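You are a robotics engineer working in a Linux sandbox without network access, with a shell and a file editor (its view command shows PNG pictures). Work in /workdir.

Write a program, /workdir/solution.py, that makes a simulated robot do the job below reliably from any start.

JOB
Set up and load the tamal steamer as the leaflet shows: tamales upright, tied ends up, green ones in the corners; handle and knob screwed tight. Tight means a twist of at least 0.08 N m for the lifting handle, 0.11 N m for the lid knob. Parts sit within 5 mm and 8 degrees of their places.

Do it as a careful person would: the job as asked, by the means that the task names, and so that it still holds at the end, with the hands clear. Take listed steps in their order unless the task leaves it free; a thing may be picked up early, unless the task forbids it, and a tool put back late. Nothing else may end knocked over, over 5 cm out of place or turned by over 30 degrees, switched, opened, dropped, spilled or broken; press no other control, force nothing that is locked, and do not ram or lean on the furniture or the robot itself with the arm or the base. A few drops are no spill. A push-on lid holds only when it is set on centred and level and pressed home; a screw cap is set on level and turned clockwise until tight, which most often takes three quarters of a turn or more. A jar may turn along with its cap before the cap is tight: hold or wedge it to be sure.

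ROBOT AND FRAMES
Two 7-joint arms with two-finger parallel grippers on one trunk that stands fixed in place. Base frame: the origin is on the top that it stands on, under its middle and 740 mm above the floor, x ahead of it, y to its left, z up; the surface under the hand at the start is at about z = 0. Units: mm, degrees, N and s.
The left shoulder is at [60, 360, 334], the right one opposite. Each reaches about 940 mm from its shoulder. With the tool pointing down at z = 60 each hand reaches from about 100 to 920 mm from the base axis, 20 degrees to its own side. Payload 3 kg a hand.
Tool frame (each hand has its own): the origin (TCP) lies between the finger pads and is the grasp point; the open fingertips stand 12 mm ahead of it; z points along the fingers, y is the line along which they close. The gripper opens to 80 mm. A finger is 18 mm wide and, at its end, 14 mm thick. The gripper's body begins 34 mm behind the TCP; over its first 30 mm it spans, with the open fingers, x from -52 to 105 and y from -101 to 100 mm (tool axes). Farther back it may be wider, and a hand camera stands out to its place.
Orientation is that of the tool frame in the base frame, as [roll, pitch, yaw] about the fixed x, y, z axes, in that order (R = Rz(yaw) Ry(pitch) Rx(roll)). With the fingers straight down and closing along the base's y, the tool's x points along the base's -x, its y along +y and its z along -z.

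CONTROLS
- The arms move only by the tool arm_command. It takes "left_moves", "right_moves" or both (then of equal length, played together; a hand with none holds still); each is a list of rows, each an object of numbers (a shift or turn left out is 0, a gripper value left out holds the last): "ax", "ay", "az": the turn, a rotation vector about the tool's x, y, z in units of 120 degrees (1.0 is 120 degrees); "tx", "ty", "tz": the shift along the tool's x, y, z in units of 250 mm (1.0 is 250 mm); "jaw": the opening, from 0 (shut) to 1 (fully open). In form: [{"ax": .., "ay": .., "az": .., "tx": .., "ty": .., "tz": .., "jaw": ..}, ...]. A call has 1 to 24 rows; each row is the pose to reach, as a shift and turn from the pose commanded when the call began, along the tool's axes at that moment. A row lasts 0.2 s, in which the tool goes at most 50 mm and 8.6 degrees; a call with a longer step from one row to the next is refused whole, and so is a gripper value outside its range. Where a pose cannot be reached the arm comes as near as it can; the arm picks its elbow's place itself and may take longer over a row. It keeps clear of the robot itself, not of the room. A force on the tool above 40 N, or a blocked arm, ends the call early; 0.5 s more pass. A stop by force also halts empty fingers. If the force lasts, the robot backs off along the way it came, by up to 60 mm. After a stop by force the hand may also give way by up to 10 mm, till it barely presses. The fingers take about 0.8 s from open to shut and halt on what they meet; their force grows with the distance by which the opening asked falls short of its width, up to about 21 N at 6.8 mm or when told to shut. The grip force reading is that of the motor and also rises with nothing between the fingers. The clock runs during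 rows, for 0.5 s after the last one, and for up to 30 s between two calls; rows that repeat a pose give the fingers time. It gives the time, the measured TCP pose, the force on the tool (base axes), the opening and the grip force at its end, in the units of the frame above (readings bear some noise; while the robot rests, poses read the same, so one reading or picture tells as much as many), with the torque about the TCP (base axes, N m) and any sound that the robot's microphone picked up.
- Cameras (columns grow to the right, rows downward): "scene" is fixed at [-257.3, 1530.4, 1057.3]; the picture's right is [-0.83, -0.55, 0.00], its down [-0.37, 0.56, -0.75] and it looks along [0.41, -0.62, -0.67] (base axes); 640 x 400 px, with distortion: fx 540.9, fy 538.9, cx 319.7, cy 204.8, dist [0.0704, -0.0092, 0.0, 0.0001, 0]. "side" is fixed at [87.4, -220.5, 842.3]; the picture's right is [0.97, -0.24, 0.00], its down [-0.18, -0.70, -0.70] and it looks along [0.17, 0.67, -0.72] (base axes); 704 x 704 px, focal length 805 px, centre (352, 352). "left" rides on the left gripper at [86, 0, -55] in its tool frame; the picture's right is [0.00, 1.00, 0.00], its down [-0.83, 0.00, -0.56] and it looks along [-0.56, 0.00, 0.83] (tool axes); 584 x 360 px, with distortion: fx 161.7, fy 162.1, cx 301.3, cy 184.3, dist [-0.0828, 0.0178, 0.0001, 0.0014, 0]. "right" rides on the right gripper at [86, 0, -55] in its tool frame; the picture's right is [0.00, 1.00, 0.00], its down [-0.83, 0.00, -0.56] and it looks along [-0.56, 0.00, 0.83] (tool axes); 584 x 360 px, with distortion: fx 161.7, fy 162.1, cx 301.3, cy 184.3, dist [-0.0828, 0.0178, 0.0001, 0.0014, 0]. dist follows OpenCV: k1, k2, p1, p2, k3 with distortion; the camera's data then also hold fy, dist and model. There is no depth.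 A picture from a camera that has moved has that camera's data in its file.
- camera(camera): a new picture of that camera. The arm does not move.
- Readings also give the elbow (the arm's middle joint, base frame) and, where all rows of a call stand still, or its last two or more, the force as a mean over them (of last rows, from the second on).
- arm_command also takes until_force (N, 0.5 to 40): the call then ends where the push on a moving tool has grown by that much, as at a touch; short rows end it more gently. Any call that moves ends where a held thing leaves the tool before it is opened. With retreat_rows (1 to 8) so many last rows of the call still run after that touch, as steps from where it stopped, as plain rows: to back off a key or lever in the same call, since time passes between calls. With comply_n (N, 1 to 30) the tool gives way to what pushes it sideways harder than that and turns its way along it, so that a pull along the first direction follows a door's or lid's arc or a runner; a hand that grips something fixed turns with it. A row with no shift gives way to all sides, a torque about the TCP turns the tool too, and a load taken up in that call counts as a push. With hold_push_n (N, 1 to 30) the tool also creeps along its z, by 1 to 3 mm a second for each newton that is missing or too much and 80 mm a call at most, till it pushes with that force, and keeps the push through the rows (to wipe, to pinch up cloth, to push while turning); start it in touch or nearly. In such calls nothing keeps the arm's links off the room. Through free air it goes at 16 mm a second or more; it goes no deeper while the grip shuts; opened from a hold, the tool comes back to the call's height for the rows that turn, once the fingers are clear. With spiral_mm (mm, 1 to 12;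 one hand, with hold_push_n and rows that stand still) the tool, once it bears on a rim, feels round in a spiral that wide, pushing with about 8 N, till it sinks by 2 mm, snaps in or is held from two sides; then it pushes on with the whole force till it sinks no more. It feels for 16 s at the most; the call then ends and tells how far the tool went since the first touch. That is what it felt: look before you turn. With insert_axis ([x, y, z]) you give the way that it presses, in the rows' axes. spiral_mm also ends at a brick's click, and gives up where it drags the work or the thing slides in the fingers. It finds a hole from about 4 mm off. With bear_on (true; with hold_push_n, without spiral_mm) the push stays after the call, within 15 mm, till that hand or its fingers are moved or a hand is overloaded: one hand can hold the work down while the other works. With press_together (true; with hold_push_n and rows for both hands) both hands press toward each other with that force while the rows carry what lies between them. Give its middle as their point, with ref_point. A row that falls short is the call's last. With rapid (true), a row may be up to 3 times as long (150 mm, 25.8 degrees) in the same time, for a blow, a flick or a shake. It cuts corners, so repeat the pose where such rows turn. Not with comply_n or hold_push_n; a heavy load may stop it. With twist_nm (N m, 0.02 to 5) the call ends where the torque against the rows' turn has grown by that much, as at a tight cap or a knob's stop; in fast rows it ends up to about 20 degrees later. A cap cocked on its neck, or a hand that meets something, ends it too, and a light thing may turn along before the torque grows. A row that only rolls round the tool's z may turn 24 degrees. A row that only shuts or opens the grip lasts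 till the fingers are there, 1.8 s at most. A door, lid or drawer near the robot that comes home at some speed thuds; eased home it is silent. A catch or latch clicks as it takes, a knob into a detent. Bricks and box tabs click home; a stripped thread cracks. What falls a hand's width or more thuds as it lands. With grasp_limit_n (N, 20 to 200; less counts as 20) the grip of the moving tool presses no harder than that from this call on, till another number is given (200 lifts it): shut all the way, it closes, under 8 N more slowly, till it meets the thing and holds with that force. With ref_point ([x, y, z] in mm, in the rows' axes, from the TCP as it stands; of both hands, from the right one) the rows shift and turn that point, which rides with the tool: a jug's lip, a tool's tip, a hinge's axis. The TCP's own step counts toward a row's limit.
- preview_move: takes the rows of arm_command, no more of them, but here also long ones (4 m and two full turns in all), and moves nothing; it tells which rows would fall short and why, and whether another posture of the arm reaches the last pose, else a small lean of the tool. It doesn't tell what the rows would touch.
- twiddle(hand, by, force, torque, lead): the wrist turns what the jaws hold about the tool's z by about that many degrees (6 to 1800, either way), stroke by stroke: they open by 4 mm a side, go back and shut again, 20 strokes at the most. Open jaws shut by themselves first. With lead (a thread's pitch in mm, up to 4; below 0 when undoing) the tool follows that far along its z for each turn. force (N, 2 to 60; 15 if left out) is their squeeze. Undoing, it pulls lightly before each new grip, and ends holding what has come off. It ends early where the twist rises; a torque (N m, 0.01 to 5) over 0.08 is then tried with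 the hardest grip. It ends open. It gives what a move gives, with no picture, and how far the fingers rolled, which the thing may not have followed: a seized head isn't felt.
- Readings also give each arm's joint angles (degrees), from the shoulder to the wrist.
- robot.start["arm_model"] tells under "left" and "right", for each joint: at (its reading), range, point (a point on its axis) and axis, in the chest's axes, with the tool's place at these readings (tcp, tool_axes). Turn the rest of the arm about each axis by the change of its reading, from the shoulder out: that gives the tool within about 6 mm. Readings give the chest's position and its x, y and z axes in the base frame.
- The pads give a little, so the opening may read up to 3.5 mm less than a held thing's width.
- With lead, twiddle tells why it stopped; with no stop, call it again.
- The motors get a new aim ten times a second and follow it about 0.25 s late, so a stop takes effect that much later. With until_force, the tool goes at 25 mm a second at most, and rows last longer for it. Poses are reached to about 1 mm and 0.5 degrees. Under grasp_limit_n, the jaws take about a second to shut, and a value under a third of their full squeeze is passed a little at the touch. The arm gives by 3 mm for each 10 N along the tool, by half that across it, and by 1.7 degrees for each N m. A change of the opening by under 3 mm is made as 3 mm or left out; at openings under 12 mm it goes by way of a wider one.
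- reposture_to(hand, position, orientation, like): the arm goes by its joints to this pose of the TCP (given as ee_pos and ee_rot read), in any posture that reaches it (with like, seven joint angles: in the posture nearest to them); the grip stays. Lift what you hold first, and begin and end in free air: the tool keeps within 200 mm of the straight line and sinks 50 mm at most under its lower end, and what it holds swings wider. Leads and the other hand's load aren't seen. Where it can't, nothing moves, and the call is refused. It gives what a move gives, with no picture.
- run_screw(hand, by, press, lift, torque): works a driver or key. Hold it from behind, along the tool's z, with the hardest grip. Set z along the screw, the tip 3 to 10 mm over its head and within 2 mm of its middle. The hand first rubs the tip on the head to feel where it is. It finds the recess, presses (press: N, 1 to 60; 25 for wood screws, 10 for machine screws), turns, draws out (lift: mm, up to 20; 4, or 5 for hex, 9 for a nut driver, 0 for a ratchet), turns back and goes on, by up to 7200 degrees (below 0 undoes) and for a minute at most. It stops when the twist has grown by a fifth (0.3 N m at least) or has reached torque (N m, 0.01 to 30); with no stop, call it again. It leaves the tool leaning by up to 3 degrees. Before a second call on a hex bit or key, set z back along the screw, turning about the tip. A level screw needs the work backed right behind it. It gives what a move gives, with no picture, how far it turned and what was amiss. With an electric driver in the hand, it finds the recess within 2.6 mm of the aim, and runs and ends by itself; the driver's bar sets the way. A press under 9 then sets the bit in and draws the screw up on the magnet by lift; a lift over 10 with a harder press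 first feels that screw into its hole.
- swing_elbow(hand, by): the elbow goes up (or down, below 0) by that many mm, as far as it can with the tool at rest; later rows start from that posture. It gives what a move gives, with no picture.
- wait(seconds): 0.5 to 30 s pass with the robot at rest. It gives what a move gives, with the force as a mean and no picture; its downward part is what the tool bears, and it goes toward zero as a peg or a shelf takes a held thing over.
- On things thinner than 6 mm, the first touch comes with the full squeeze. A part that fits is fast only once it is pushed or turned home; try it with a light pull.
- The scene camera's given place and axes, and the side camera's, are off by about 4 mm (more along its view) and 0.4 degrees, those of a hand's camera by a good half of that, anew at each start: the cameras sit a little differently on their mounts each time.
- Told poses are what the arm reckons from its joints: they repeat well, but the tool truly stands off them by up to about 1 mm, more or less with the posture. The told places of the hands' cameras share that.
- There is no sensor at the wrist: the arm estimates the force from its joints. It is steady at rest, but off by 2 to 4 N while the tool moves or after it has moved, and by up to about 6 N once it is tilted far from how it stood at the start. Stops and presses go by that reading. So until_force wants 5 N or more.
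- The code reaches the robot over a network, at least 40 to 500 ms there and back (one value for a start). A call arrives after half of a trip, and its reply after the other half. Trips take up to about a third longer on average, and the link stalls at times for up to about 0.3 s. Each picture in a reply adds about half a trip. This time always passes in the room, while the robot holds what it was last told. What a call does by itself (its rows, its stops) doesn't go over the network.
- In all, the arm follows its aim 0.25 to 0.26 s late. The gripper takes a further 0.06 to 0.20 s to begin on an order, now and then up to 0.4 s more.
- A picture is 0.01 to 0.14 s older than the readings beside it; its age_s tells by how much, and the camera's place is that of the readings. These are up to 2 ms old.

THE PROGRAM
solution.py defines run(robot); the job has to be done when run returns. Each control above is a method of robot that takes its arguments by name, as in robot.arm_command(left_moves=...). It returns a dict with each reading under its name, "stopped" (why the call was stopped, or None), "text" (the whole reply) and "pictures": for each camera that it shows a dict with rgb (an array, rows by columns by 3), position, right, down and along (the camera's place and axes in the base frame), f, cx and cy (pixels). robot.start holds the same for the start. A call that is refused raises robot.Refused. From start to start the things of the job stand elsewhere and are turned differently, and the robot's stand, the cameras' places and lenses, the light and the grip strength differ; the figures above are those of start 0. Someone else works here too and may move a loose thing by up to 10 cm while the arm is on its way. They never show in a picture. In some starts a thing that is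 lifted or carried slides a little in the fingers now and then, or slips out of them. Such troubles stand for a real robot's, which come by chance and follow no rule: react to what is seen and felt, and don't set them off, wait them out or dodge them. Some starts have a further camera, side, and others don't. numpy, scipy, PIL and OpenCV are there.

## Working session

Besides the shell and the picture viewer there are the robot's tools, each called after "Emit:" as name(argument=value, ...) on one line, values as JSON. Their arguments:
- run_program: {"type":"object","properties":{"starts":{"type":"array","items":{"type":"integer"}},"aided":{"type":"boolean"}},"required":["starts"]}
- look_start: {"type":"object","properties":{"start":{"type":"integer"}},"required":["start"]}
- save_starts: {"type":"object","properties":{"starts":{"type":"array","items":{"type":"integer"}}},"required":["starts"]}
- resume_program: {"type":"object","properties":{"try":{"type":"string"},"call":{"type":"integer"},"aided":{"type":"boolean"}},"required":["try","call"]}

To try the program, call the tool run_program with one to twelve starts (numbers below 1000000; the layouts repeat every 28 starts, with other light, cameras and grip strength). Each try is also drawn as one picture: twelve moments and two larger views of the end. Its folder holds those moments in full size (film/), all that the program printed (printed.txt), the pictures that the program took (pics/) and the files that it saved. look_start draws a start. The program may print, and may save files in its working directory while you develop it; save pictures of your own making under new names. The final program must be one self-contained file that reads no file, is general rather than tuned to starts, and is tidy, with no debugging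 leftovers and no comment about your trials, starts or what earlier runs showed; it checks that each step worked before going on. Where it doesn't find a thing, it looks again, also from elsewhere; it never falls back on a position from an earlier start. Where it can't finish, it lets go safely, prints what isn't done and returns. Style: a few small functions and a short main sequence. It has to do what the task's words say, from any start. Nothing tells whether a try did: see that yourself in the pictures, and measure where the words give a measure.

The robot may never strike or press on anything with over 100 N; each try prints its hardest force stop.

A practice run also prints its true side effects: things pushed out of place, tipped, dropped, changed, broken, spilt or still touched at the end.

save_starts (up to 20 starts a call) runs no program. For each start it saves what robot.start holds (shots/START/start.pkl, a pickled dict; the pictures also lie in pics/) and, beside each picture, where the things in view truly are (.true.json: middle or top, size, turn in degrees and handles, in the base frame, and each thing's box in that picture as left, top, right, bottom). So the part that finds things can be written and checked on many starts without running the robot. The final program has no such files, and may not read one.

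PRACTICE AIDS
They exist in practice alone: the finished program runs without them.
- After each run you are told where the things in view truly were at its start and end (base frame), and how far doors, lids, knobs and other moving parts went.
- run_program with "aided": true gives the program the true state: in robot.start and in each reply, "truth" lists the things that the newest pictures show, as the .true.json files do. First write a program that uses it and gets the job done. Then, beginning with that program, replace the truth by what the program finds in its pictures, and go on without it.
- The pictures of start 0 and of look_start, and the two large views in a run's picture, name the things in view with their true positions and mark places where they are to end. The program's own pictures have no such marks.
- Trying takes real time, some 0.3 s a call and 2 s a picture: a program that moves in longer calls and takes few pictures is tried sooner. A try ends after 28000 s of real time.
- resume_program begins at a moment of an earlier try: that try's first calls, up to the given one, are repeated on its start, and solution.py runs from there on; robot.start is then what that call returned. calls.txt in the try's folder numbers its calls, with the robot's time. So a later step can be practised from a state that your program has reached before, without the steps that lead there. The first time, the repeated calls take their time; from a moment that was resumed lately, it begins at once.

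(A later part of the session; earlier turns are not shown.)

```bash
cd /workdir && sed -n 1,420p src/see.py
```

```text
# Pictures

def ramp(value, zero, one):
    return np.clip((value - zero) / (one - zero), 0, 1)


def sample(image, pixels):
    pixels = np.asarray(pixels, np.float32).reshape(len(pixels), -1, 2)
    return cv2.remap(image, pixels, None, cv2.INTER_LINEAR, borderMode=cv2.BORDER_CONSTANT)


class View:
    """One picture of the hand camera, with colours relative to the table's."""

    def __init__(self, picture, tool, opening, mount, table):
        self.picture, self.tool = picture, tool
        self.matrix = np.array([[picture["f"], 0, picture["cx"]], [0, picture["fy"], picture["cy"]], [0, 0, 1.0]])
        self.remount(mount)
        self.r, self.g, self.b = cv2.split(np.float32(np.asarray(picture["rgb"]) / table))
        self.free = np.zeros_like(self.r)
        self.free[2:int(picture["cy"] + 0.72 * picture["fy"]), 2:-2] = 1
        for side in (1, -1):
            for part in FINGER:
                corners = self.project(tool[0] + ((part + [0, opening / 2, 0]) * [1, side, 1]) @ tool[1].T)
                cv2.fillConvexPoly(self.free, cv2.convexHull(np.int32(corners.round())), 0)

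    def remount(self, mount):
        told = np.array([self.picture[axis] for axis in ("right", "down", "along")], float)
        self.place = self.picture["position"] + mount[:3] @ told
        self.axes = Rotation.from_rotvec(mount[3:], degrees=True).as_matrix() @ told

    def flat(self, points):
        seen = (points - self.place) @ self.axes.T
        return np.clip(seen[..., :2] / np.maximum(seen[..., 2:], 1e-3), -4, 4)

    def project(self, points):
        x, y = np.moveaxis(self.flat(points), -1, 0)
        k1, k2, p1, p2, k3 = self.picture["dist"]
        rr = x * x + y * y
        gain = 1 + rr * (k1 + rr * (k2 + rr * k3))
        bent = [x * gain + 2 * p1 * x * y + p2 * (rr + 2 * x * x), y * gain + p1 * (rr + 2 * y * y) + 2 * p2 * x * y]
        return np.stack(bent, -1) * self.matrix.diagonal()[:2] + self.matrix[:2, 2]

    def plan(self, feature, centre, half, pitch=1.0):
        """The feature as seen from straight above on the level of centre, and the place of each cell."""
        ticks = np.arange(-int(half / pitch), int(half / pitch) + 1) * pitch
        points = np.stack(np.meshgrid(ticks, ticks, [0.0], indexing="ij"), -1)[:, :, 0] + centre[:3]
        return sample(feature, self.project(points)), points

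    def values(self, feature, points):
        return sample(feature, self.project(points))


def table_colour(view):
    colours = np.asarray(view.picture["rgb"])[view.free > 0]
    low, high = np.percentile(colours.sum(1), (55, 85))
    return np.median(colours[(colours.sum(1) >= low) & (colours.sum(1) <= high)], 0)


def ratio(low, high):
    return (low + 0.02) / (high + 0.02)


def blue(view):
    return ramp(ratio(view.r, view.b), 0.8, 0.55) * ramp(ratio(view.g, view.b), 1.0, 0.85)


def red(view):
    return ramp(ratio(view.g, view.r), 0.6, 0.45)


def green(view):
    leaf = ramp(ratio(view.r, view.g), 1.0, 0.88) * ramp(ratio(view.b, view.g), 0.9, 0.75)
    return cv2.morphologyEx(leaf, cv2.MORPH_CLOSE, np.ones((7, 7), np.uint8))


def yellowish(view):
    return ratio(view.g, view.r) - ratio(view.b, view.g)


def corn(view):
    hue, yellow = ratio(view.g, view.r), cv2.blur(yellowish(view), (3, 3))
    return ramp(yellow - np.percentile(yellow[view.free > 0], 60), 0.06, 0.11) * ramp(hue, 0.68, 0.75) * ramp(hue, 1.2, 1.1)


def wood(view):
    return ramp(ratio(view.b, view.r), 0.8, 0.65) * ramp(ratio(view.g, view.r), 0.92, 0.84) * (1 - red(view))


def black(view):
    return ramp(np.maximum(view.r, view.b) / np.percentile(view.g[view.free > 0], 75), 0.6, 0.4)


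def dark(view):
    return ramp(np.maximum(view.r, view.b) / np.percentile(view.g[view.free > 0], 75), 0.8, 0.65)


def thin_dark(image, size):
    around = cv2.morphologyEx(image, cv2.MORPH_CLOSE, cv2.getStructuringElement(cv2.MORPH_ELLIPSE, (size, size)))
    return (around - image) / (around + 0.05)


def dim(view):
    return -view.r


def unblue(view):
    return view.r - 0.3 * view.b


def leafy(view):
    return 2 * view.g - view.r - view.b


def outline(view, solids, pose):
    """Model points on the visible silhouette of convex solids, with their outward directions in the picture."""
    flats = [np.float32(view.flat(placed(solid, pose))) for solid in solids]
    orders = [cv2.convexHull(flat, returnPoints=False)[:, 0] for flat in flats]
    points, normals = [], []
    for k, solid in enumerate(solids):
        loop = solid[np.r_[orders[k], orders[k][0]]]
        length = np.r_[0, np.cumsum(np.linalg.norm(np.diff(view.project(placed(loop, pose)), axis=0), axis=1))]
        marks = np.arange(0, length[-1], max(1.5, length[-1] / 300))
        here, ahead = (np.stack([np.interp(marks + d, length, c) for c in loop.T], 1) for d in (0, 0.3))
        pixels = view.project(placed(here, pose))
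        along = view.project(placed(ahead, pose)) - pixels
        keep = sample(view.free, pixels)[:, 0] > 0.99
        for other in set(range(len(solids))) - {k}:
            hull = flats[other][orders[other]]
            keep &= [cv2.pointPolygonTest(hull, tuple(p), True) < -0.004 for p in view.flat(placed(here, pose))]
        points.append(here[keep])
        normals.append((along[:, ::-1] * [1, -1] / (np.linalg.norm(along, axis=1, keepdims=True) + 1e-9))[keep])
    return np.vstack(points), np.vstack(normals)


def steepest_drop(feature, pixels, normals, reach):
    offsets = np.arange(-reach, reach + 0.1, 0.25)
    rays = pixels[:, None] + offsets[:, None] * normals[:, None]
    drop = sample(feature, rays - 0.75 * normals[:, None]) - sample(feature, rays + 0.75 * normals[:, None])
    best = np.argmax(drop * np.exp(-0.5 * (offsets / reach) ** 2), 1)
    weight = np.maximum(drop, 0) ** 3 * (abs(offsets - offsets[best, None]) <= 1.25) + 1e-12
    return (weight * offsets).sum(1) / weight.sum(1), drop[np.arange(len(drop)), best]


def fit(views, edge, solids, pose, free=(0, 1), reaches=(7, 4, 2.5)):
    """Lays a model's silhouette on the places where the edge feature drops. Gives the pose and the share that agrees."""
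    pose, free, features = np.array(pose, float), list(free), [edge(view) for view in views]
    for reach in reaches:
        outlines = [outline(view, solids, pose) for view in views]
        if min(len(points) for points, _ in outlines) < 20:
            return pose, 0.0

        def pixels():
            return [view.project(placed(points, pose)) for view, (points, _) in zip(views, outlines)]

        def misses(values):
            pose[free] = values[1:]
            return ((np.vstack(pixels()) - before) * np.vstack(normals)).sum(1) + values[0] - offset

        before, normals, guess = np.vstack(pixels()), [normal for _, normal in outlines], np.r_[0, pose[free]]
        offset, drop = np.hstack([steepest_drop(*ray, reach) for ray in zip(features, pixels(), normals)])
        sure = ramp(drop, 0.02, max(0.05, np.median(drop)))
        best = least_squares(lambda v: np.r_[sure * misses(v), 2 * v[0], 0.02 * (v - guess)], guess, loss="cauchy", f_scale=reach / 6)
        agreed = np.mean((abs(misses(best.x)) < 1.2) & (drop > 0.03))
    return pose, agreed


def template(solid_list, yaw, pitch):
    """Weights that reward a band inside a model's outline, seen from above, and punish one outside it."""
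    half = int(max(np.linalg.norm(solid[:, :2], axis=1).max() for solid in solid_list) / pitch) + 8
    shape = np.zeros((2 * half + 1, 2 * half + 1), np.uint8)
    for solid in solid_list:
        corners = placed(solid, [0, 0, 0, yaw])[:, 1::-1] / pitch + half
        cv2.fillConvexPoly(shape, cv2.convexHull(np.int32(corners.round())), 1)
    inside, outside = (cv2.distanceTransform(side, cv2.DIST_L2, 3) for side in (shape, 1 - shape))
    inside, outside = (inside > 1) & (inside < 9), (outside > 1) & (outside < 6)
    return inside / inside.sum() - outside / outside.sum()


def candidates(view, thing, near, half, pitch=2.0):
    """Poses at which the thing's colour fills its outline, the best first."""
    mask, points = view.plan(thing.colour(view) * view.free, at(near, near[2] + thing.level), half + 110, pitch)
    scores = np.array([cv2.filter2D(mask, -1, template(thing.rough, yaw, pitch), borderType=cv2.BORDER_CONSTANT) for yaw in thing.yaws])
    best = scores.max(0) * (np.abs(points[..., :2] - near[:2]).max(2) <= half)
    for _ in range(8):
        cell = np.unravel_index(np.argmax(best), best.shape)
        if best[cell] < 0.4:
            return
        yield np.r_[at(points[cell], near[2]), thing.yaws[np.argmax(scores[(slice(None), *cell)])]]
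        best[np.linalg.norm(points - points[cell], axis=2) < 42] = 0


def find_all(view, thing, near, half):
    """Poses at which the thing's outline fits the picture and each of its solids shows its colour."""
    free = (0, 1, 3) if len(thing.yaws) > 1 else (0, 1)
    colour, found = thing.colour(view), []
    for guess in candidates(view, thing, near, half):
        pose, agreed = fit([view], thing.edge, thing.solids, guess, free)
        filled = min(view.values(colour, placed((solid + solid.mean(0)) / 2, pose)).mean() for solid in thing.solids)
        if agreed > thing.agreement and filled > 0.55 and all(apart(pose, other) > 30 for other in found):
            found.append(pose)
    return found


def find_tamales(view, near, half, colour):
    """The middles of the tamales of that colour, with x toward the tuft."""
    lying = find_all(view, tamal(colour, False), at(near, 24), half + 40)
    upright = [pose for pose in find_all(view, tamal(colour, True), at(near, 0), half) if all(apart(pose, other) > 65 for other in lying)]
    return [np.r_[pose, 0, 0] for pose in lying] + [np.r_[at(pose, 49), -90, -90, 0] for pose in upright]


def find_tamal(view, near, half, colour):
    return min(find_tamales(view, near, half, colour), key=partial(apart, near), default=None)


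def stands(pose):
    return pose[4] < -60


def refine_tamal(views, pose):
    """Two views give a tamal's height and the tilt of a lying one."""
    edge, free = (yellowish, (0, 1, 2)) if stands(pose) else (leafy, (0, 1, 2, 3, 4))
    return fit(views, edge, LYING, pose, free, (7, 5, 3, 2.5))[0]


def plumb_lean(view, colour):
    """The tool's lean at which a tamal that may have sagged in the fingers hangs plumb, from where its base shows."""
    angles, (pos, rot) = np.arange(-10, 80), view.tool
    rims = np.array([box((10, 10), (-8, 8), (89, 89), 4) @ (rot @ turn("y", angle)).T for angle in angles])
    covered = np.cumsum(view.values(colour(view), pos + rims).mean(1) - 0.4)
    if covered.max() < 4 or np.argmax(covered) == len(angles) - 1:
        raise Trouble("the tamal does not hang in the fingers as it should")
    return -float(angles[np.argmax(covered)])


def find_pot(view, near, half):
    """The pot's middle from its rim, and its yaw from its two grips."""
    bars = np.array([[side * x, y, 81.4] for side in (1, -1) for x, y in [(120, -14), (120, 0), (120, 14), (111, 27), (111, -27)]])
    lines = thin_dark(view.r, 11) * view.free
    for pose in [near] * (len(near) == 4) + list(candidates(view, POT, at(near, 0), half)):
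        pose = fit([view], dim, POT.rough, pose)[0]
        match = [view.values(lines, placed(bars, np.r_[pose[:3], yaw])).mean() for yaw in range(-90, 90)]
        pose, agreed = fit([view], dim, POT.solids, np.r_[pose[:3], np.argmax(match) - 90], (0, 1, 3), (4, 2.5, 2.5))
        if max(match) > 0.25 and agreed > 0.5:
            return pose
    return None


def find_lid(view, near, half):
    """The lid by its outline and its bare boss; from close by, the boss gives the middle."""
    for pose in find_all(view, LID, near, half):
        if view.values(blue(view), placed(circle(4, 58), pose)).mean() < 0.6 < view.values(blue(view), placed(circle(25, 53), pose)).mean():
            centre, agreed = fit([view], unblue, BOSS, pose, reaches=(6, 3, 2))
            return centre if agreed > 0.6 else pose
    return None


def find_leaflet(view, near, half):
    """The near corner of the leaflet's foot, from the blue disc that is printed there."""
    places = at(near, 33) + box((-half, half), (-half, half), (0, 0), 4)
    inside, outside = (view.values(blue(view), places[:, None] + circle(radius, 0, 16) @ turn("y", -59).T).mean(1) for radius in (20, 33))
    return places[np.argmax(inside - outside)] - [20, 85, 33] if max(inside - outside) > 0.7 else None


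def stands_free(view, pose, radius, z):
    return view.values(black(view) + 1 - view.free, placed(circle(radius, z), pose)).mean() < 0.4


def find_handle(view, near, half):
    for pose in find_all(view, HANDLE, at(near, 0), half):
        if stands_free(view, pose, 26, 68) and view.values(wood(view), placed(circle(15, 8), pose)).mean() > 0.25:
            return pose
    return None


def find_knob(view, near, half):
    knobs = find_all(view, KNOB, near, half)
    return next((pose for pose in knobs if stands_free(view, pose, 34, 20) and view.values(blue(view), placed(circle(24, 20), pose)).mean() < 0.2), None)


def find_stand(view, near, half):
    """The middle of the two red dividers in their stand."""
    for pose in candidates(view, RED_PAIR, at(near, 0), half):
        pose, agreed = fit([view], RED_PAIR.edge, RED_PAIR.solids, pose, (0, 1, 3), (10, 7, 4, 2.5))
        if agreed > 0.4:
            return pose
    return None


def find_top_edge(view, near, silver):
    """A standing divider seen from right above: a bright line with two slots, or a red line with two ends."""
    feature = view.g if silver else view.r - view.g
    stations, across = np.arange(-40, 41, 2.0) * (1 if silver else 1.6), np.arange(-12, 12.1, 0.25)
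    grid = np.stack(np.meshgrid(stations, across, [0.0], indexing="ij"), -1)[:, :, 0]
    strip = view.values(feature, placed(grid, near))
    ridge = cv2.blur(strip, (9, 1)) - np.maximum(*(np.roll(cv2.blur(strip, (9, 1)), shift, 1) for shift in (14, -14)))
    offsets = across[16:-16][np.argmax(ridge[:, 16:-16], 1)]
    line = least_squares(lambda v: v[0] + v[1] * stations - offsets, [np.median(offsets), 0], loss="cauchy", f_scale=0.4)
    if np.mean(abs(line.fun) < 1) < 0.7:
        return None
    pose = np.r_[placed(np.array([0, line.x[0], 0]), near), near[3] + np.degrees(line.x[1])]
    ticks, shifts = np.arange(-100, 100.1, 0.25), np.arange(-14, 14.01, 0.1)
    profile = cv2.GaussianBlur(view.values(feature, placed(np.outer(ticks, [1, 0, 0]), pose)), (1, 9), 0)[:, 0]
    level = np.log(np.maximum(profile, 0) + 0.1)
    marks = [(19, 0.5), (23.5, -1), (28, 0.5)] if silver else [(75, 1), (77, -1)]
    score = sum(weight * np.interp(shifts + side * x, ticks, level) for x, weight in marks for side in (1, -1))
    if score.max() < 0.25:
        return None
    weight = np.maximum(score - 0.7 * score.max(), 0) * (abs(shifts - shifts[np.argmax(score)]) < 2.5)
    return np.r_[pose[:3] + heading(pose[3]) * np.average(shifts, weights=weight), pose[3]]


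def guess_rack(view, near, half):
    """The pose and apparent scale at which the rack's rings of holes cover most dark spots."""
    grey, points = view.plan(view.g, near, half + 75)
    spots = view.plan(view.free, near, half + 75)[0] * thin_dark(grey, 9)
    options = []
    for scale in np.arange(0.92, 1.07, 0.02):
        radius = np.hypot(*np.mgrid[-75:76, -75:76]) / scale
        kernel = np.cos((radius - 21.2) * 2 * np.pi / 13.7) * (radius > 14.4) * (radius < 69.2)
        score = cv2.filter2D(spots, -1, kernel, borderType=cv2.BORDER_CONSTANT)
        options.append((score.max(), scale, np.argmax(score)))
    _, scale, cell = max(options)
    poses = [np.r_[points.reshape(-1, 3)[cell], yaw] for yaw in range(180)]
    return max(poses, key=lambda p: sample(spots, (placed(scale * HOLES, p) - points[0, 0])[:, 1::-1]).sum()), scale


def find_rack(view, near, half):
    """The rack's pose, with the numbers and the pixels of the holes that were seen."""
    pose, scale = guess_rack(view, near, half)
    values = np.r_[pose[[0, 1, 3]], scale]
    patch = box((-4, 4), (-4, 4), (0, 0), 0.5)
    patch = patch[np.linalg.norm(patch, axis=1) < 4.2]

    def holes(v):
        return placed(v[3] * HOLES, [v[0], v[1], near[2], v[2]])

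    for _ in range(3):
        cells = holes(values)[:, None] + patch
        grey = view.values(view.g, cells)
        weight = np.maximum(np.percentile(grey, 45, axis=1, keepdims=True) - grey, 1e-6)
        found = (cells * weight[..., None]).sum(1) / weight.sum(1)[:, None]
        good = (grey.min(1) < 0.85 * np.percentile(grey, 75, axis=1)) & (view.values(view.free, cells).min(1) > 0.99)
        if good.sum() < 30:
            return None
        values = least_squares(lambda v: (holes(v) - found)[good].ravel(), values, loss="cauchy", f_scale=0.4).x
    good &= np.linalg.norm(holes(values) - found, axis=1) < 1.2
    pose[[0, 1, 3]] = values[:3]
    return (pose, good, view.project(found[good])) if good.sum() >= 30 else None


def rack_pose(view, near, half):
    sighting = find_rack(view, near, half)
    return sighting and sighting[0]


def solve_mount(views, sightings):
    """The camera's error on its mount that makes all sightings of the rack agree."""
    pose = sightings[-1][0]

    def misses(values):
        holes = placed(HOLES, [values[6], values[7], pose[2], values[8]])
        errors = [0.3 * values[:3], 3 * values[3:6]]
        for view, (own, good, pixels) in zip(views, sightings):
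            view.remount(values[:6])
            twin = holes if np.cos(np.radians(own[3] - pose[3])) > 0 else 2 * holes.mean(0) - holes
            errors.append((view.project(twin[good]) - pixels).ravel())
        return np.concatenate(errors)

    best = least_squares(misses, np.r_[np.zeros(6), pose[[0, 1, 3]]], loss="soft_l1", f_scale=0.3)
    return best.x[:6], np.median(abs(misses(best.x)))


# The parts, in millimetres

BOARD, RACK_TOP, RACK_SEAT, LID_SEAT = 14.0, 20.2, 24.4, 90.0
Thing = namedtuple("Thing", "solids rough level colour edge yaws agreement", defaults=[[0], 0.6])

FINGER = [box((-10, 10), (-1, 16), (-10, 13)), np.vstack([box((-11, 11), (0, 20), (-8, -4)), box((-14, 14), (10, 44), (-34, -30))])]
HOLES = np.vstack([circle(21.2 + 13.7 * ring, 0, 10 + 6 * ring) for ring in range(4)])
POT_BODY = [lathe((90, 2), (94.2, 96.4), (91.8, 98.8), count=96)]
POT_GRIPS = [tube([side * x0, y0, 81.4], [side * x1, y1, 81.4], 3.3) for side in (1, -1)
             for x0, y0, x1, y1 in [(95, 27.5, 112, 27.5), (95, -27.5, 112, -27.5), (120, -19.5, 120, 19.5)]]
LID_SOLIDS = [lathe((86, 0), (96, 8.4), (96, 11.4)), lathe((85.3, 12), (85.3, 42.8), (10, 54))]
BOSS = [lathe((8.7, 56.2), (8.7, 58.2)), lathe((2.2, 55), (2.2, 68))]
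HANDLE_HEAD = [lathe((11.7, 55.5), (11.7, 72.4), (8.7, 76))]
KNOB_SOLIDS = [lathe((10.7, 0), (10.7, 14)), lathe((16.5, 15.4), (16.5, 26), (15, 27.5))]
RED_PLATES = [box((-76, 76), (y - 1.5, y + 1.5), (25, 60)) for y in (-17, 17)]
UPRIGHT = [lathe((15.8, 0), (18.1, 5), (18.6, 42), (17.8, 57), (15.8, 67), (8.4, 79), count=24, flatten=0.85),
           lathe((8.4, 79), (13, 97.5), count=24, flatten=0.82)]
LYING = [solid[:, ::-1] + [-49, 0, 0] for solid in UPRIGHT]

POT = Thing(POT_BODY + POT_GRIPS, POT_BODY, 97, blue, dim)
LID = Thing(LID_SOLIDS, LID_SOLIDS[1:], 43, blue, dim)
HANDLE = Thing(HANDLE_HEAD, HANDLE_HEAD, 68, dark, dim)
KNOB = Thing(KNOB_SOLIDS, KNOB_SOLIDS, 22, black, dim)
FITTED_KNOB = Thing(KNOB_SOLIDS, KNOB_SOLIDS, 22, lambda view: 1 - blue(view), lambda view: -blue(view))
RED_PAIR = Thing(RED_PLATES, [np.vstack(RED_PLATES)], 55, red, lambda view: view.r - 1.5 * view.g, range(-90, 90, 6))


def tamal(colour, upright):
    if upright:
        return Thing(UPRIGHT, UPRIGHT, 60, colour, yellowish, [20, 70], 0.4)
    return Thing(LYING, LYING, 3, colour, leafy, range(-180, 180, 10))
```

```bash
cd /workdir && cat src/job.py
```

```text
# Finding, fetching and fitting

VANTAGES = [((330, 800, 400), -90), ((480, 260, 360), 0), ((290, 680, 340), 0), ((330, 280, 380), 0), ((430, 560, 400), 0),
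            ((420, 880, 400), 0)]
HAND = np.vstack([box((-32, 32), (-101, 101), (-100, -34), 12), box((-52, -32), (-20, 20), (-90, -38), 12),
                  box((69, 116), (-21, 21), (-86, -43), 12), lathe(*[(50, z) for z in range(-290, -99, 19)])])
FINGER_CORE = np.vstack([box((-9, 9), (0, 14), (-26, 12), 9), box((-11, 11), (14, 28), (-34, -26), 9)])
WAYS = [(0, 30), (0, 35), (0, 40), (0, 45), (0, 25), (0, 10), (0, 0), (180, 0), (180, 15), (180, 30), (180, 45)]
AROUND = sorted(product((0, -2, 2, -4, 4, -6, 6), (0, -1.5, 1.5)), key=lambda shift: np.hypot(shift[0] / 2, shift[1]))


def seek(arm, finder, level, first):
    for camera, yaw in VANTAGES[first:] + VANTAGES[:first]:
        pose = finder(arm.look_down(camera, yaw), at(camera, level), 330)
        if pose is not None:
            return pose
    raise Trouble("it is nowhere to be seen")


def close_in(arm, finder, pose, hover, above=210):
    """Looks from the hovering pose, or from beside it, until the thing stays where it was last seen."""
    asides = [(0, 0, 0), (0, -25, 15), (-20, 20, 35)]
    for _ in range(6):
        pos, *attitude = hover(pose)
        arm.travel(pos + asides[0], *attitude, above)
        found = finder(arm.look(), pose, 110)
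        note("close", found)
        if found is None:
            asides.pop(0)
        elif apart(found, pose) < 5:
            return found
        else:
            pose = found
        if not asides:
            break
    raise Trouble("it was lost from sight")


def take(arm, pos, width, yaw, lean=0.0, room=20):
    arm.jaws(width + room)
    arm.travel(pos + 22 * UP, yaw, lean)
    arm.reach_round(pos)
    if not max(0.45 * width, width - 3.5) < arm.jaws(0) < width + 3.5:
        raise Trouble("the grip missed")
    arm.hold()
    arm.strength = arm.read("grip_force")


def seat(arm, pos, yaw, clear, slack, shifts=((0, 0),), lean=0.0, step=3):
    """Lowers what is held from `clear` above pos; where it catches, it tries again a little aside."""
    for along, across in shifts:
        aim = pos + along * heading(yaw) + across * heading(yaw + 90)
        arm.travel(aim + clear * UP, yaw, lean)
        arm.lower(aim, step, force=6)
        if arm.goal[2] < pos[2] + slack:
            return
        arm.rise(pos[2] + clear)
    raise Trouble("it does not go into its place")


def inspect(arm, site, tries):
    """Looks down on the pot, each try from another side, and notes where it stands now."""
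    view = arm.look_down(at(site.pot, 270 if site.lid is None else 330) + 15 * heading(90 + 100 * tries), 90)
    arm.straighten_elbow()
    pot = find_pot(view, site.pot, 110) if site.lid is None else None
    note("pot", pot)
    site.pot = site.pot if pot is None else pot
    return view


def twist_felt(arm, **options):
    """The mean torque about the tool while it turns clockwise by small steps."""
    readings = []
    for _ in range(6):
        arm.send([{"az": 2 / 120}, {"az": 4 / 120}], **options)
        readings.append(arm.read("torque")[2])
    return np.mean(readings)


def stroke(arm, centre, yaw, width, feel):
    """Grips, turns clockwise under a light press and lets go. With feel, it gives the torque that stopped the turn."""
    arm.travel(centre, yaw, jaw=width + 10, above=centre[2])
    if abs(arm.jaws(0) - width) > 3.5:
        raise Trouble("the grip missed")
    stopped = arm.send([{"az": 15 * k / 120} for k in range(1, 16)], hold_push_n=12, twist_nm=0.25 if feel else 0.4)
    torque = twist_felt(arm, hold_push_n=12) if feel and stopped else 0.0
    arm.send([{"tz": -3.5 / 250}])
    arm.release()
    torque -= twist_felt(arm) if feel and stopped else 0.0
    arm.adopt(yaw - 140)
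    note("stroke", stopped, torque, arm.goal, arm.yaw)
    arm.move(centre, yaw, 0)
    return torque


def recover(arm):
    """Puts what is still held back where it was taken from, lets go and rises."""
    if arm.taken_at:
        pos, yaw, lean = arm.taken_at
        arm.travel(pos + 60 * UP, yaw, lean, above=235)
        try:
            seat(arm, pos + UP, yaw, 30, 10, AROUND[:5], lean)
        except Trouble:
            arm.lower(pos)
    arm.release()
    arm.rise(235)


# Rack, handle and dividers

def calibrate(arm, site):
    """Measures the table's colour and the camera's true place on the hand, with the rack's holes as a pattern."""
    rack = close_in(arm, rack_pose, seek(arm, rack_pose, RACK_TOP, 0), lambda pose: (at(pose, 105), -90, 0, 80))
    views = []
    for pose in [(at(rack, 105), -90), (at(rack, 105), 90), (at(rack, 105), 0), overhead(at(rack, 215), 0)]:
        arm.travel(*pose, above=105)
        views.append(arm.look())
    sightings = [find_rack(view, rack, 30) for view in views]
    mount, miss = solve_mount(views, sightings) if all(sightings) else (None, np.inf)
    note("mount", mount, miss)
    if miss > 0.25:
        raise Trouble("the pictures of the rack do not agree")
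    arm.mount, arm.table = mount, table_colour(views[-1])
    site.pot = seek(arm, find_pot, 0, 2)
    site.leaflet = find_leaflet(arm.look_down(at(site.pot, 330) - [0, 120, 0], 90), site.pot[:3] + [220, -150, 0], 160)
    note("leaflet", site.leaflet)


def place_rack(arm, site):
    rack = close_in(arm, rack_pose, seek(arm, rack_pose, RACK_TOP, 0), lambda pose: (at(pose, 100), 0, 0, 40))
    take(arm, at(rack, 55), 5.2, 0)
    site.bare = rack
    seat(arm, at(site.pot, 66), 0, 100, 12, AROUND, step=5)
    arm.release(16)


def rack_seated(view, site):
    site.rack = rack_pose(view, at(site.pot, RACK_SEAT), 12)
    note("rack", site.rack)
    return site.rack is not None and apart(site.rack, site.pot) < 14


def start_handle(arm, site):
    handle = close_in(arm, find_handle, seek(arm, find_handle, 0, 0), lambda pose: (at(pose, 115), 90, 0, 50))
    take(arm, at(handle, 68), 23.3, 90)
    seat(arm, at(site.rack, 109), bearing(site.rack) + 90, 18, 7, AROUND, step=2)
    stroke(arm, arm.goal, arm.yaw, 23.3, False)


def handle_started(view, site):
    """The handle's head hides the rack's hub and is much darker than the rack round it."""
    if not rack_seated(view, site):
        return False
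    head, rack = (np.median(view.values(view.g, at(site.rack, z) + circle(radius, 0))) for radius, z in [(7, 118), (35, RACK_SEAT)])
    note("head", head / rack)
    return head < 0.45 * rack


def tighten_handle(arm, site):
    """The handle is tight when it drags the rack round although that is pressed onto the pot's floor."""
    centre, yaw = at(site.rack, 112), bearing(site.rack) + 90
    arm.travel(centre, yaw, jaw=40)
    for _ in range(8):
        stroke(arm, centre, yaw, 23.3, False)
        rack = rack_pose(arm.look(), site.rack, 12)
        note("rack", rack)
        if rack is not None:
            site.rack, turned = rack, abs(wrap(rack[3] - site.rack[3], 0, 180))
            if turned > 25:
                site.tight.add("handle")
                return


def centre_rack(arm, site):
    if apart(site.rack, site.pot) > 1.5:
        take(arm, at(site.rack, 112), 23.3, wrap(np.degrees(np.arctan2(*(site.pot - site.rack)[1::-1])) + 90, bearing(site.pot), 180))
        arm.move(at(site.pot, 113), step=2)
        arm.release()


def rack_centred(view, site):
    return handle_started(view, site) and apart(site.rack, site.pot) < 2.5


def place_divider(arm, site, silver, side):
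    if site.stand is None:
        site.stand = close_in(arm, find_stand, seek(arm, find_stand, 0, 0), lambda pose: overhead(at(pose, 250), 0))
    plate = np.r_[placed(np.array([0, 17 * side - 68 * silver, 60.0]), site.stand), site.stand[3]]
    plate = find_top_edge(arm.look_down(at(plate, 218), plate[3]), plate, silver)
    note("plate", plate)
    if plate is None:
        raise Trouble("the divider is not in its stand")
    gap = {station: apart(plate[:3] + station * heading(plate[3]), site.pot) for station in (36, 58, -58)}
    station = 36 if gap[36] > 140 else max(gap, key=gap.get)
    take(arm, at(plate, 66) + station * heading(plate[3]), 2.6, plate[3], room=10)
    place = divider_place(site, silver, side)
    seat(arm, at(place, 84.5) + abs(station) * heading(place[3]), place[3] - 180 * (station < 0), 88, 12, AROUND, step=4)
    arm.release(7)


def divider_place(site, silver, side):
    yaw = site.pot[3] + 90 * silver
    return np.r_[at(site.pot, 78.4) + side * 23.5 * heading(yaw + 90), yaw]


def divider_seated(view, site, silver, side):
    """Both ends of its top edge show as a bright or red line against the pot's wall, where they belong."""
    feature, shares = view.g if silver else view.r - view.g, []
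    for end in [(-70, -50), (50, 70)]:
        strip = view.values(feature, placed(box(end, (-6, 6), (0, 0), 1.01).reshape(13, -1, 3), divider_place(site, silver, side)))
        shares.append(np.mean(strip[4:9].max(0) - np.maximum(strip[0], strip[-1]) > 0.04))
    note("ridge", np.array(shares))
    return min(shares) > 0.6


# Tamales

def tuft(pose):
    """The grasp point at the tied end, high enough for the fingertips to clear what the tamal lies on."""
    point = placed(np.array([41.0, 0, 0]), pose)
    return at(point, max(point[2] + 2, 17 + BOARD * (point[2] > 22)))


def has_room(site, pos, yaw, lean, opening, others, fold=320):
    """Whether the hand can stand there, clear of the arm itself, the pot, the leaflet and those tamales."""
    axes = tool_axes(yaw, lean)
    if np.linalg.norm(pos - 213 * axes[:, 2] - SHOULDER) < fold or abs(yaw - bearing(pos) + 45) > 150:
        return False
    finger = FINGER_CORE + [0, opening / 2, 0]
    x, y, z = (pos + np.vstack([HAND, finger, finger * [1, -1, 1]]) @ axes.T).T
    posts = [(SHOULDER, 105, 450), (site.pot, 99, 104), *[(site.pot[:3] + out * heading(site.pot[3]), 39, 90) for out in (98, -98)]]
    for pose, (along, radius) in product(others, [(-32, 19), (-5, 19), (16, 16), (38, 13)]):
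        middle = placed(np.array([along, 0, 0]), pose)
        posts.append((middle, radius + 2, middle[2] + radius))
    if any(np.any((apart((x, y), middle) < radius) & (z < top)) for middle, radius, top in posts):
        return False
    return site.leaflet is None or not np.any((x > site.leaflet[0] + 0.6 * z) & (y > site.leaflet[1] - 8))


def way_to_grip(site, pose, others):
    """The tool's yaw and lean for a tamal's tuft: an upright one as it was put down, a lying one best from beyond."""
    ways = [(flip + angle, 30) for angle in (0, 90, 45, -45) for flip in (0, 180)] if stands(pose) else WAYS
    ways = [(wrap(pose[3] + angle, bearing(pose) - 45), lean) for angle, lean in ways]
    return next((way for way in ways if has_room(site, tuft(pose), *way, 38, others)), None)


def way_to_nudge(site, pose, others):
    """How one fingertip swings an end of a lying tamal toward the free board: the tool's start and stop, yaw and lean."""
    options = []
    for end in (1, -1):
        side = np.sign((pose[:3] + 42 * end * heading(pose[3]) - site.row[:3]) @ heading(pose[3] + 90))
        swung = pose[3] - 38 * end * side
        result = np.r_[pose[:3] + 20 * end * (heading(swung) - heading(pose[3])), swung, 0, 0]
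        yaws = bearing(pose) - 45 + np.arange(-140, 141, 4)
        for fold, gap, lean, yaw, finger in product((320, 304), (45, 35, 29), (30, 38, 45, 15, 0), yaws, (47, -47)):
            start, stop = (placed(np.array([along * end, across * side, 12]), pose[:4]) - finger * heading(yaw + 90)
                           for along, across in [(42, gap), (28, -18)])
            if has_room(site, start, yaw, lean, 80, [pose, *others], fold) and has_room(site, stop, yaw, lean, 80, others, fold):
                options.append((way_to_grip(site, result, others) is None, -end, start, stop, yaw, lean))
                break
    if not options:
        raise Trouble("the hand has no room at the tamal")
    return min(options)[2:]


def nudge(arm, start, stop, yaw, lean):
    arm.travel(start + 40 * UP, yaw, lean, jaw=80, above=150)
    arm.lower(start)
    arm.move(stop, step=5, until_force=10)
    arm.move(arm.goal + 0.1 * (start - stop))
    arm.rise(150)


def pinch(arm, pose, yaw, lean, colour):
    """Takes a tamal by its tuft. A banana leaf bears only about half of the grip's force, so its width is felt out."""
    arm.travel(tuft(pose) + 25 * UP, yaw, lean, jaw=38, above=140)
    arm.reach_round(tuft(pose), slack=8)
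    squeeze, width = max(2.3, 72 / arm.strength), 20 if colour is green else 16
    for _ in range(3):
        opening, width = width - squeeze, arm.jaws(width - squeeze, limit=20)
        note("pinch", opening, width, arm.read("grip_force"))
        if opening + 0.6 * squeeze < width < 25:
            return arm.hold()
        arm.jaws(28)
    raise Trouble("the grip missed")


def stand_up(arm, site, pose, colour):
    """Stands the tamal in the fingers on the bare spot. After an awkward grip it is only laid where the first one lay."""
    arm.move(at(arm.goal, 118), step=15)
    if arm.lean < 25 or abs(wrap(arm.yaw - pose[3])) > 90:
        arm.move(at(site.lane, 118), wrap(arm.yaw - pose[3] + site.lane[3], -100))
        arm.lower(at(tuft(site.lane), 33), step=8)
    else:
        arm.move(at(site.spot, 118), -90)
        arm.move(lean=-30)
        arm.move(lean=max(plumb_lean(arm.look(), colour), -56))
        note("plumb", arm.lean)
        arm.move(at(site.spot, 100))
        arm.lower(at(site.spot, 88), step=2, force=6)
    arm.release(20)
    arm.rise(140)


def loose_tamales(view, near, half, colour, site):
    return [pose for pose in find_tamales(view, near, half, colour) if apart(pose, site.pot) > 110] or None


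def choose_spot(site, row):
    """A bare spot beyond the end of the row of tamales, where the hand keeps clear of the leaflet."""
    site.row, site.lane = np.median(row, 0), min(row, key=lambda pose: pose[1])
    site.spot = np.array([max(site.row[0] + 115, 525), site.lane[1] - 75, 0])
    if site.leaflet is not None:
        site.spot[1] = min(site.spot[1], site.leaflet[1] - 165)


def survey(arm, pose, colour):
    """A tamal's exact pose from two pictures, and the other tamales around it."""
    def hover(pose):
        return np.array([np.clip(pose[0] + 40, 300, max(500, pose[0] + 20)), pose[1], 140]), 0, 30, 80

    pose, first = close_in(arm, partial(find_tamal, colour=colour), pose, hover, 140), arm.view
    arm.move(arm.goal - [0, 70, 0])
    pose = refine_tamal([first, arm.look()], pose)
    note("survey", pose)
    return pose, [other for kind in (green, corn) for other in find_tamales(first, pose, 120, kind) if apart(other, pose) > 25]


def take_upright_tamal(arm, site, colour):
    """Ends with a tamal of that colour hanging in the fingers; a lying one is first stood up."""
    pose = None
    for _ in range(8):
        if pose is None:
            found = seek(arm, partial(loose_tamales, colour=colour, site=site), BOARD, 1)
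            if site.spot is None:
                choose_spot(site, found)
            pose = min(found, key=lambda pose: (not stands(pose), apart(pose, site.spot)))
        pose, others = survey(arm, pose, colour)
        way = way_to_grip(site, pose, others)
        note("way", way, len(others))
        if way is None:
            nudge(arm, *way_to_nudge(site, pose, others))
            continue
        pinch(arm, pose, *way, colour)
        if stands(pose):
            return
        stand_up(arm, site, pose, colour)
        pose = arm.goal - [40, 0, 0]
    raise Trouble("no tamal could be stood up")


def load_tamal(arm, site, colour, cell, axis):
    take_upright_tamal(arm, site, colour)
    place = placed(np.array([*cell, RACK_SEAT + 91.5]), site.pot)
    yaw = wrap(site.pot[3] + axis, bearing(place), 180)
    arm.move(at(arm.goal, 150), step=15)
    arm.move(at(site.pot, 150) + (at(arm.goal, 0) - at(site.pot, 0)) * min(1, 190 / apart(arm.goal, site.pot)))
    arm.travel(at(place, 228), yaw, 30, above=228)
    seat(arm, place, yaw, 112, 20, AROUND[:9], 30, step=5)
    arm.release(10)


def tamal_loaded(view, site, colour, cell, axis):
    top = placed(circle(6, RACK_SEAT + 96) + [*cell, 0], site.pot)
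    note("tuft", view.values(colour(view), top).mean())
    return view.values(colour(view), top).mean() > 0.5


# Lid and knob

def place_lid(arm, site):
    lid = close_in(arm, find_lid, seek(arm, find_lid, 0, 0), lambda pose: (at(pose, 125), 0, 0, 60))
    take(arm, at(lid, 71.5), 5.2, 0)
    seat(arm, at(site.pot, 160), 0, 50, 4, AROUND)
    arm.release(16)
    site.lid = at(site.pot, LID_SEAT)


def lid_seated(view, site):
    site.lid = find_lid(view, at(site.pot, LID_SEAT), 30)
    note("lid", site.lid)
    return site.lid is not None and apart(site.lid, site.pot) < 4


def start_knob(arm, site):
    knob = seek(arm, find_knob, 0, 2)
    if apart(knob, SHOULDER) < 300:
        knob = close_in(arm, find_knob, knob, lambda pose: (at(pose, 85), bearing(pose) + 20, 25, 70))
        take(arm, at(knob, 24), 32.5, arm.yaw, 25)
        seat(arm, at(site.bare, 24), arm.yaw, 25, 3, lean=25)
        arm.release(16)
        knob = at(site.bare, 0)
    knob = close_in(arm, find_knob, knob, lambda pose: (at(pose, 75), 90, 0, 70))
    take(arm, at(knob, 24), 32.5, 90)
    seat(arm, at(site.lid, 171), bearing(site.lid) + 90, 20, 8, AROUND, step=2)
    stroke(arm, arm.goal, arm.yaw, 32.5, False)


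def knob_started(view, site):
    site.knob = next(iter(find_all(view, FITTED_KNOB, at(site.pot, LID_SEAT + 59), 20)), None)
    note("knob", site.knob)
    return site.knob is not None and apart(site.knob, site.pot) < 5


def tighten_knob(arm, site):
    centre, yaw = at(site.knob, 173.5), bearing(site.knob) + 90
    arm.travel(centre, yaw, jaw=50)
    if any(stroke(arm, centre, yaw, 32.5, True) > 0.16 for _ in range(8)):
        site.tight.add("knob")


# The sequence

def step(name, act, check, **details):
    return name, partial(act, **details), partial(check, **details)


STEPS = [step("finding the pot", calibrate, lambda view, site: True),
         step("the rack", place_rack, rack_seated),
         step("the lifting handle", start_handle, handle_started),
         step("tightening the handle", tighten_handle, lambda view, site: handle_started(view, site) and "handle" in site.tight),
         step("centring the rack", centre_rack, rack_centred),
         *[step(f"a {name} divider", place_divider, divider_seated, silver=name == "silver", side=side)
           for name in ("silver", "red") for side in (-1, 1)],
         *[step("a green tamal", load_tamal, tamal_loaded, colour=green, cell=(x, y), axis=0) for y in (45.5, -45.5) for x in (-45.5, 45.5)],
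         *[step("a corn tamal", load_tamal, tamal_loaded, colour=corn, cell=48 * heading(axis)[:2], axis=axis) for axis in (180, 90, -90, 0)],
         step("the lid", place_lid, lid_seated),
         step("the knob", start_knob, knob_started),
         step("tightening the knob", tighten_knob, lambda view, site: knob_started(view, site) and "knob" in site.tight)]


def attempt(arm, site, name, act, check):
    """Does a step and looks whether it worked, up to six times."""
    for tries in range(6):
        try:
            try:
                act(arm, site)
            except Trouble as trouble:
                print(f"Trouble with {name}: {trouble}.")
                recover(arm)
            if site.pot is not None and check(inspect(arm, site, tries), site):
                return True
        except Trouble as trouble:
            print(f"Trouble after {name}: {trouble}.")
    return False


def run(robot):
    arm = Arm(robot, "left")
    site = SimpleNamespace(pot=None, stand=None, spot=None, lid=None, tight=set())
    Arm(robot, "right").travel(np.array([420.0, -360.0, 380.0]), above=380)
    for number, details in enumerate(STEPS):
        if not attempt(arm, site, *details):
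            print("Not done:", ", ".join(name for name, *_ in STEPS[number:]))
            return
    print("The steamer is set up and loaded.")
```

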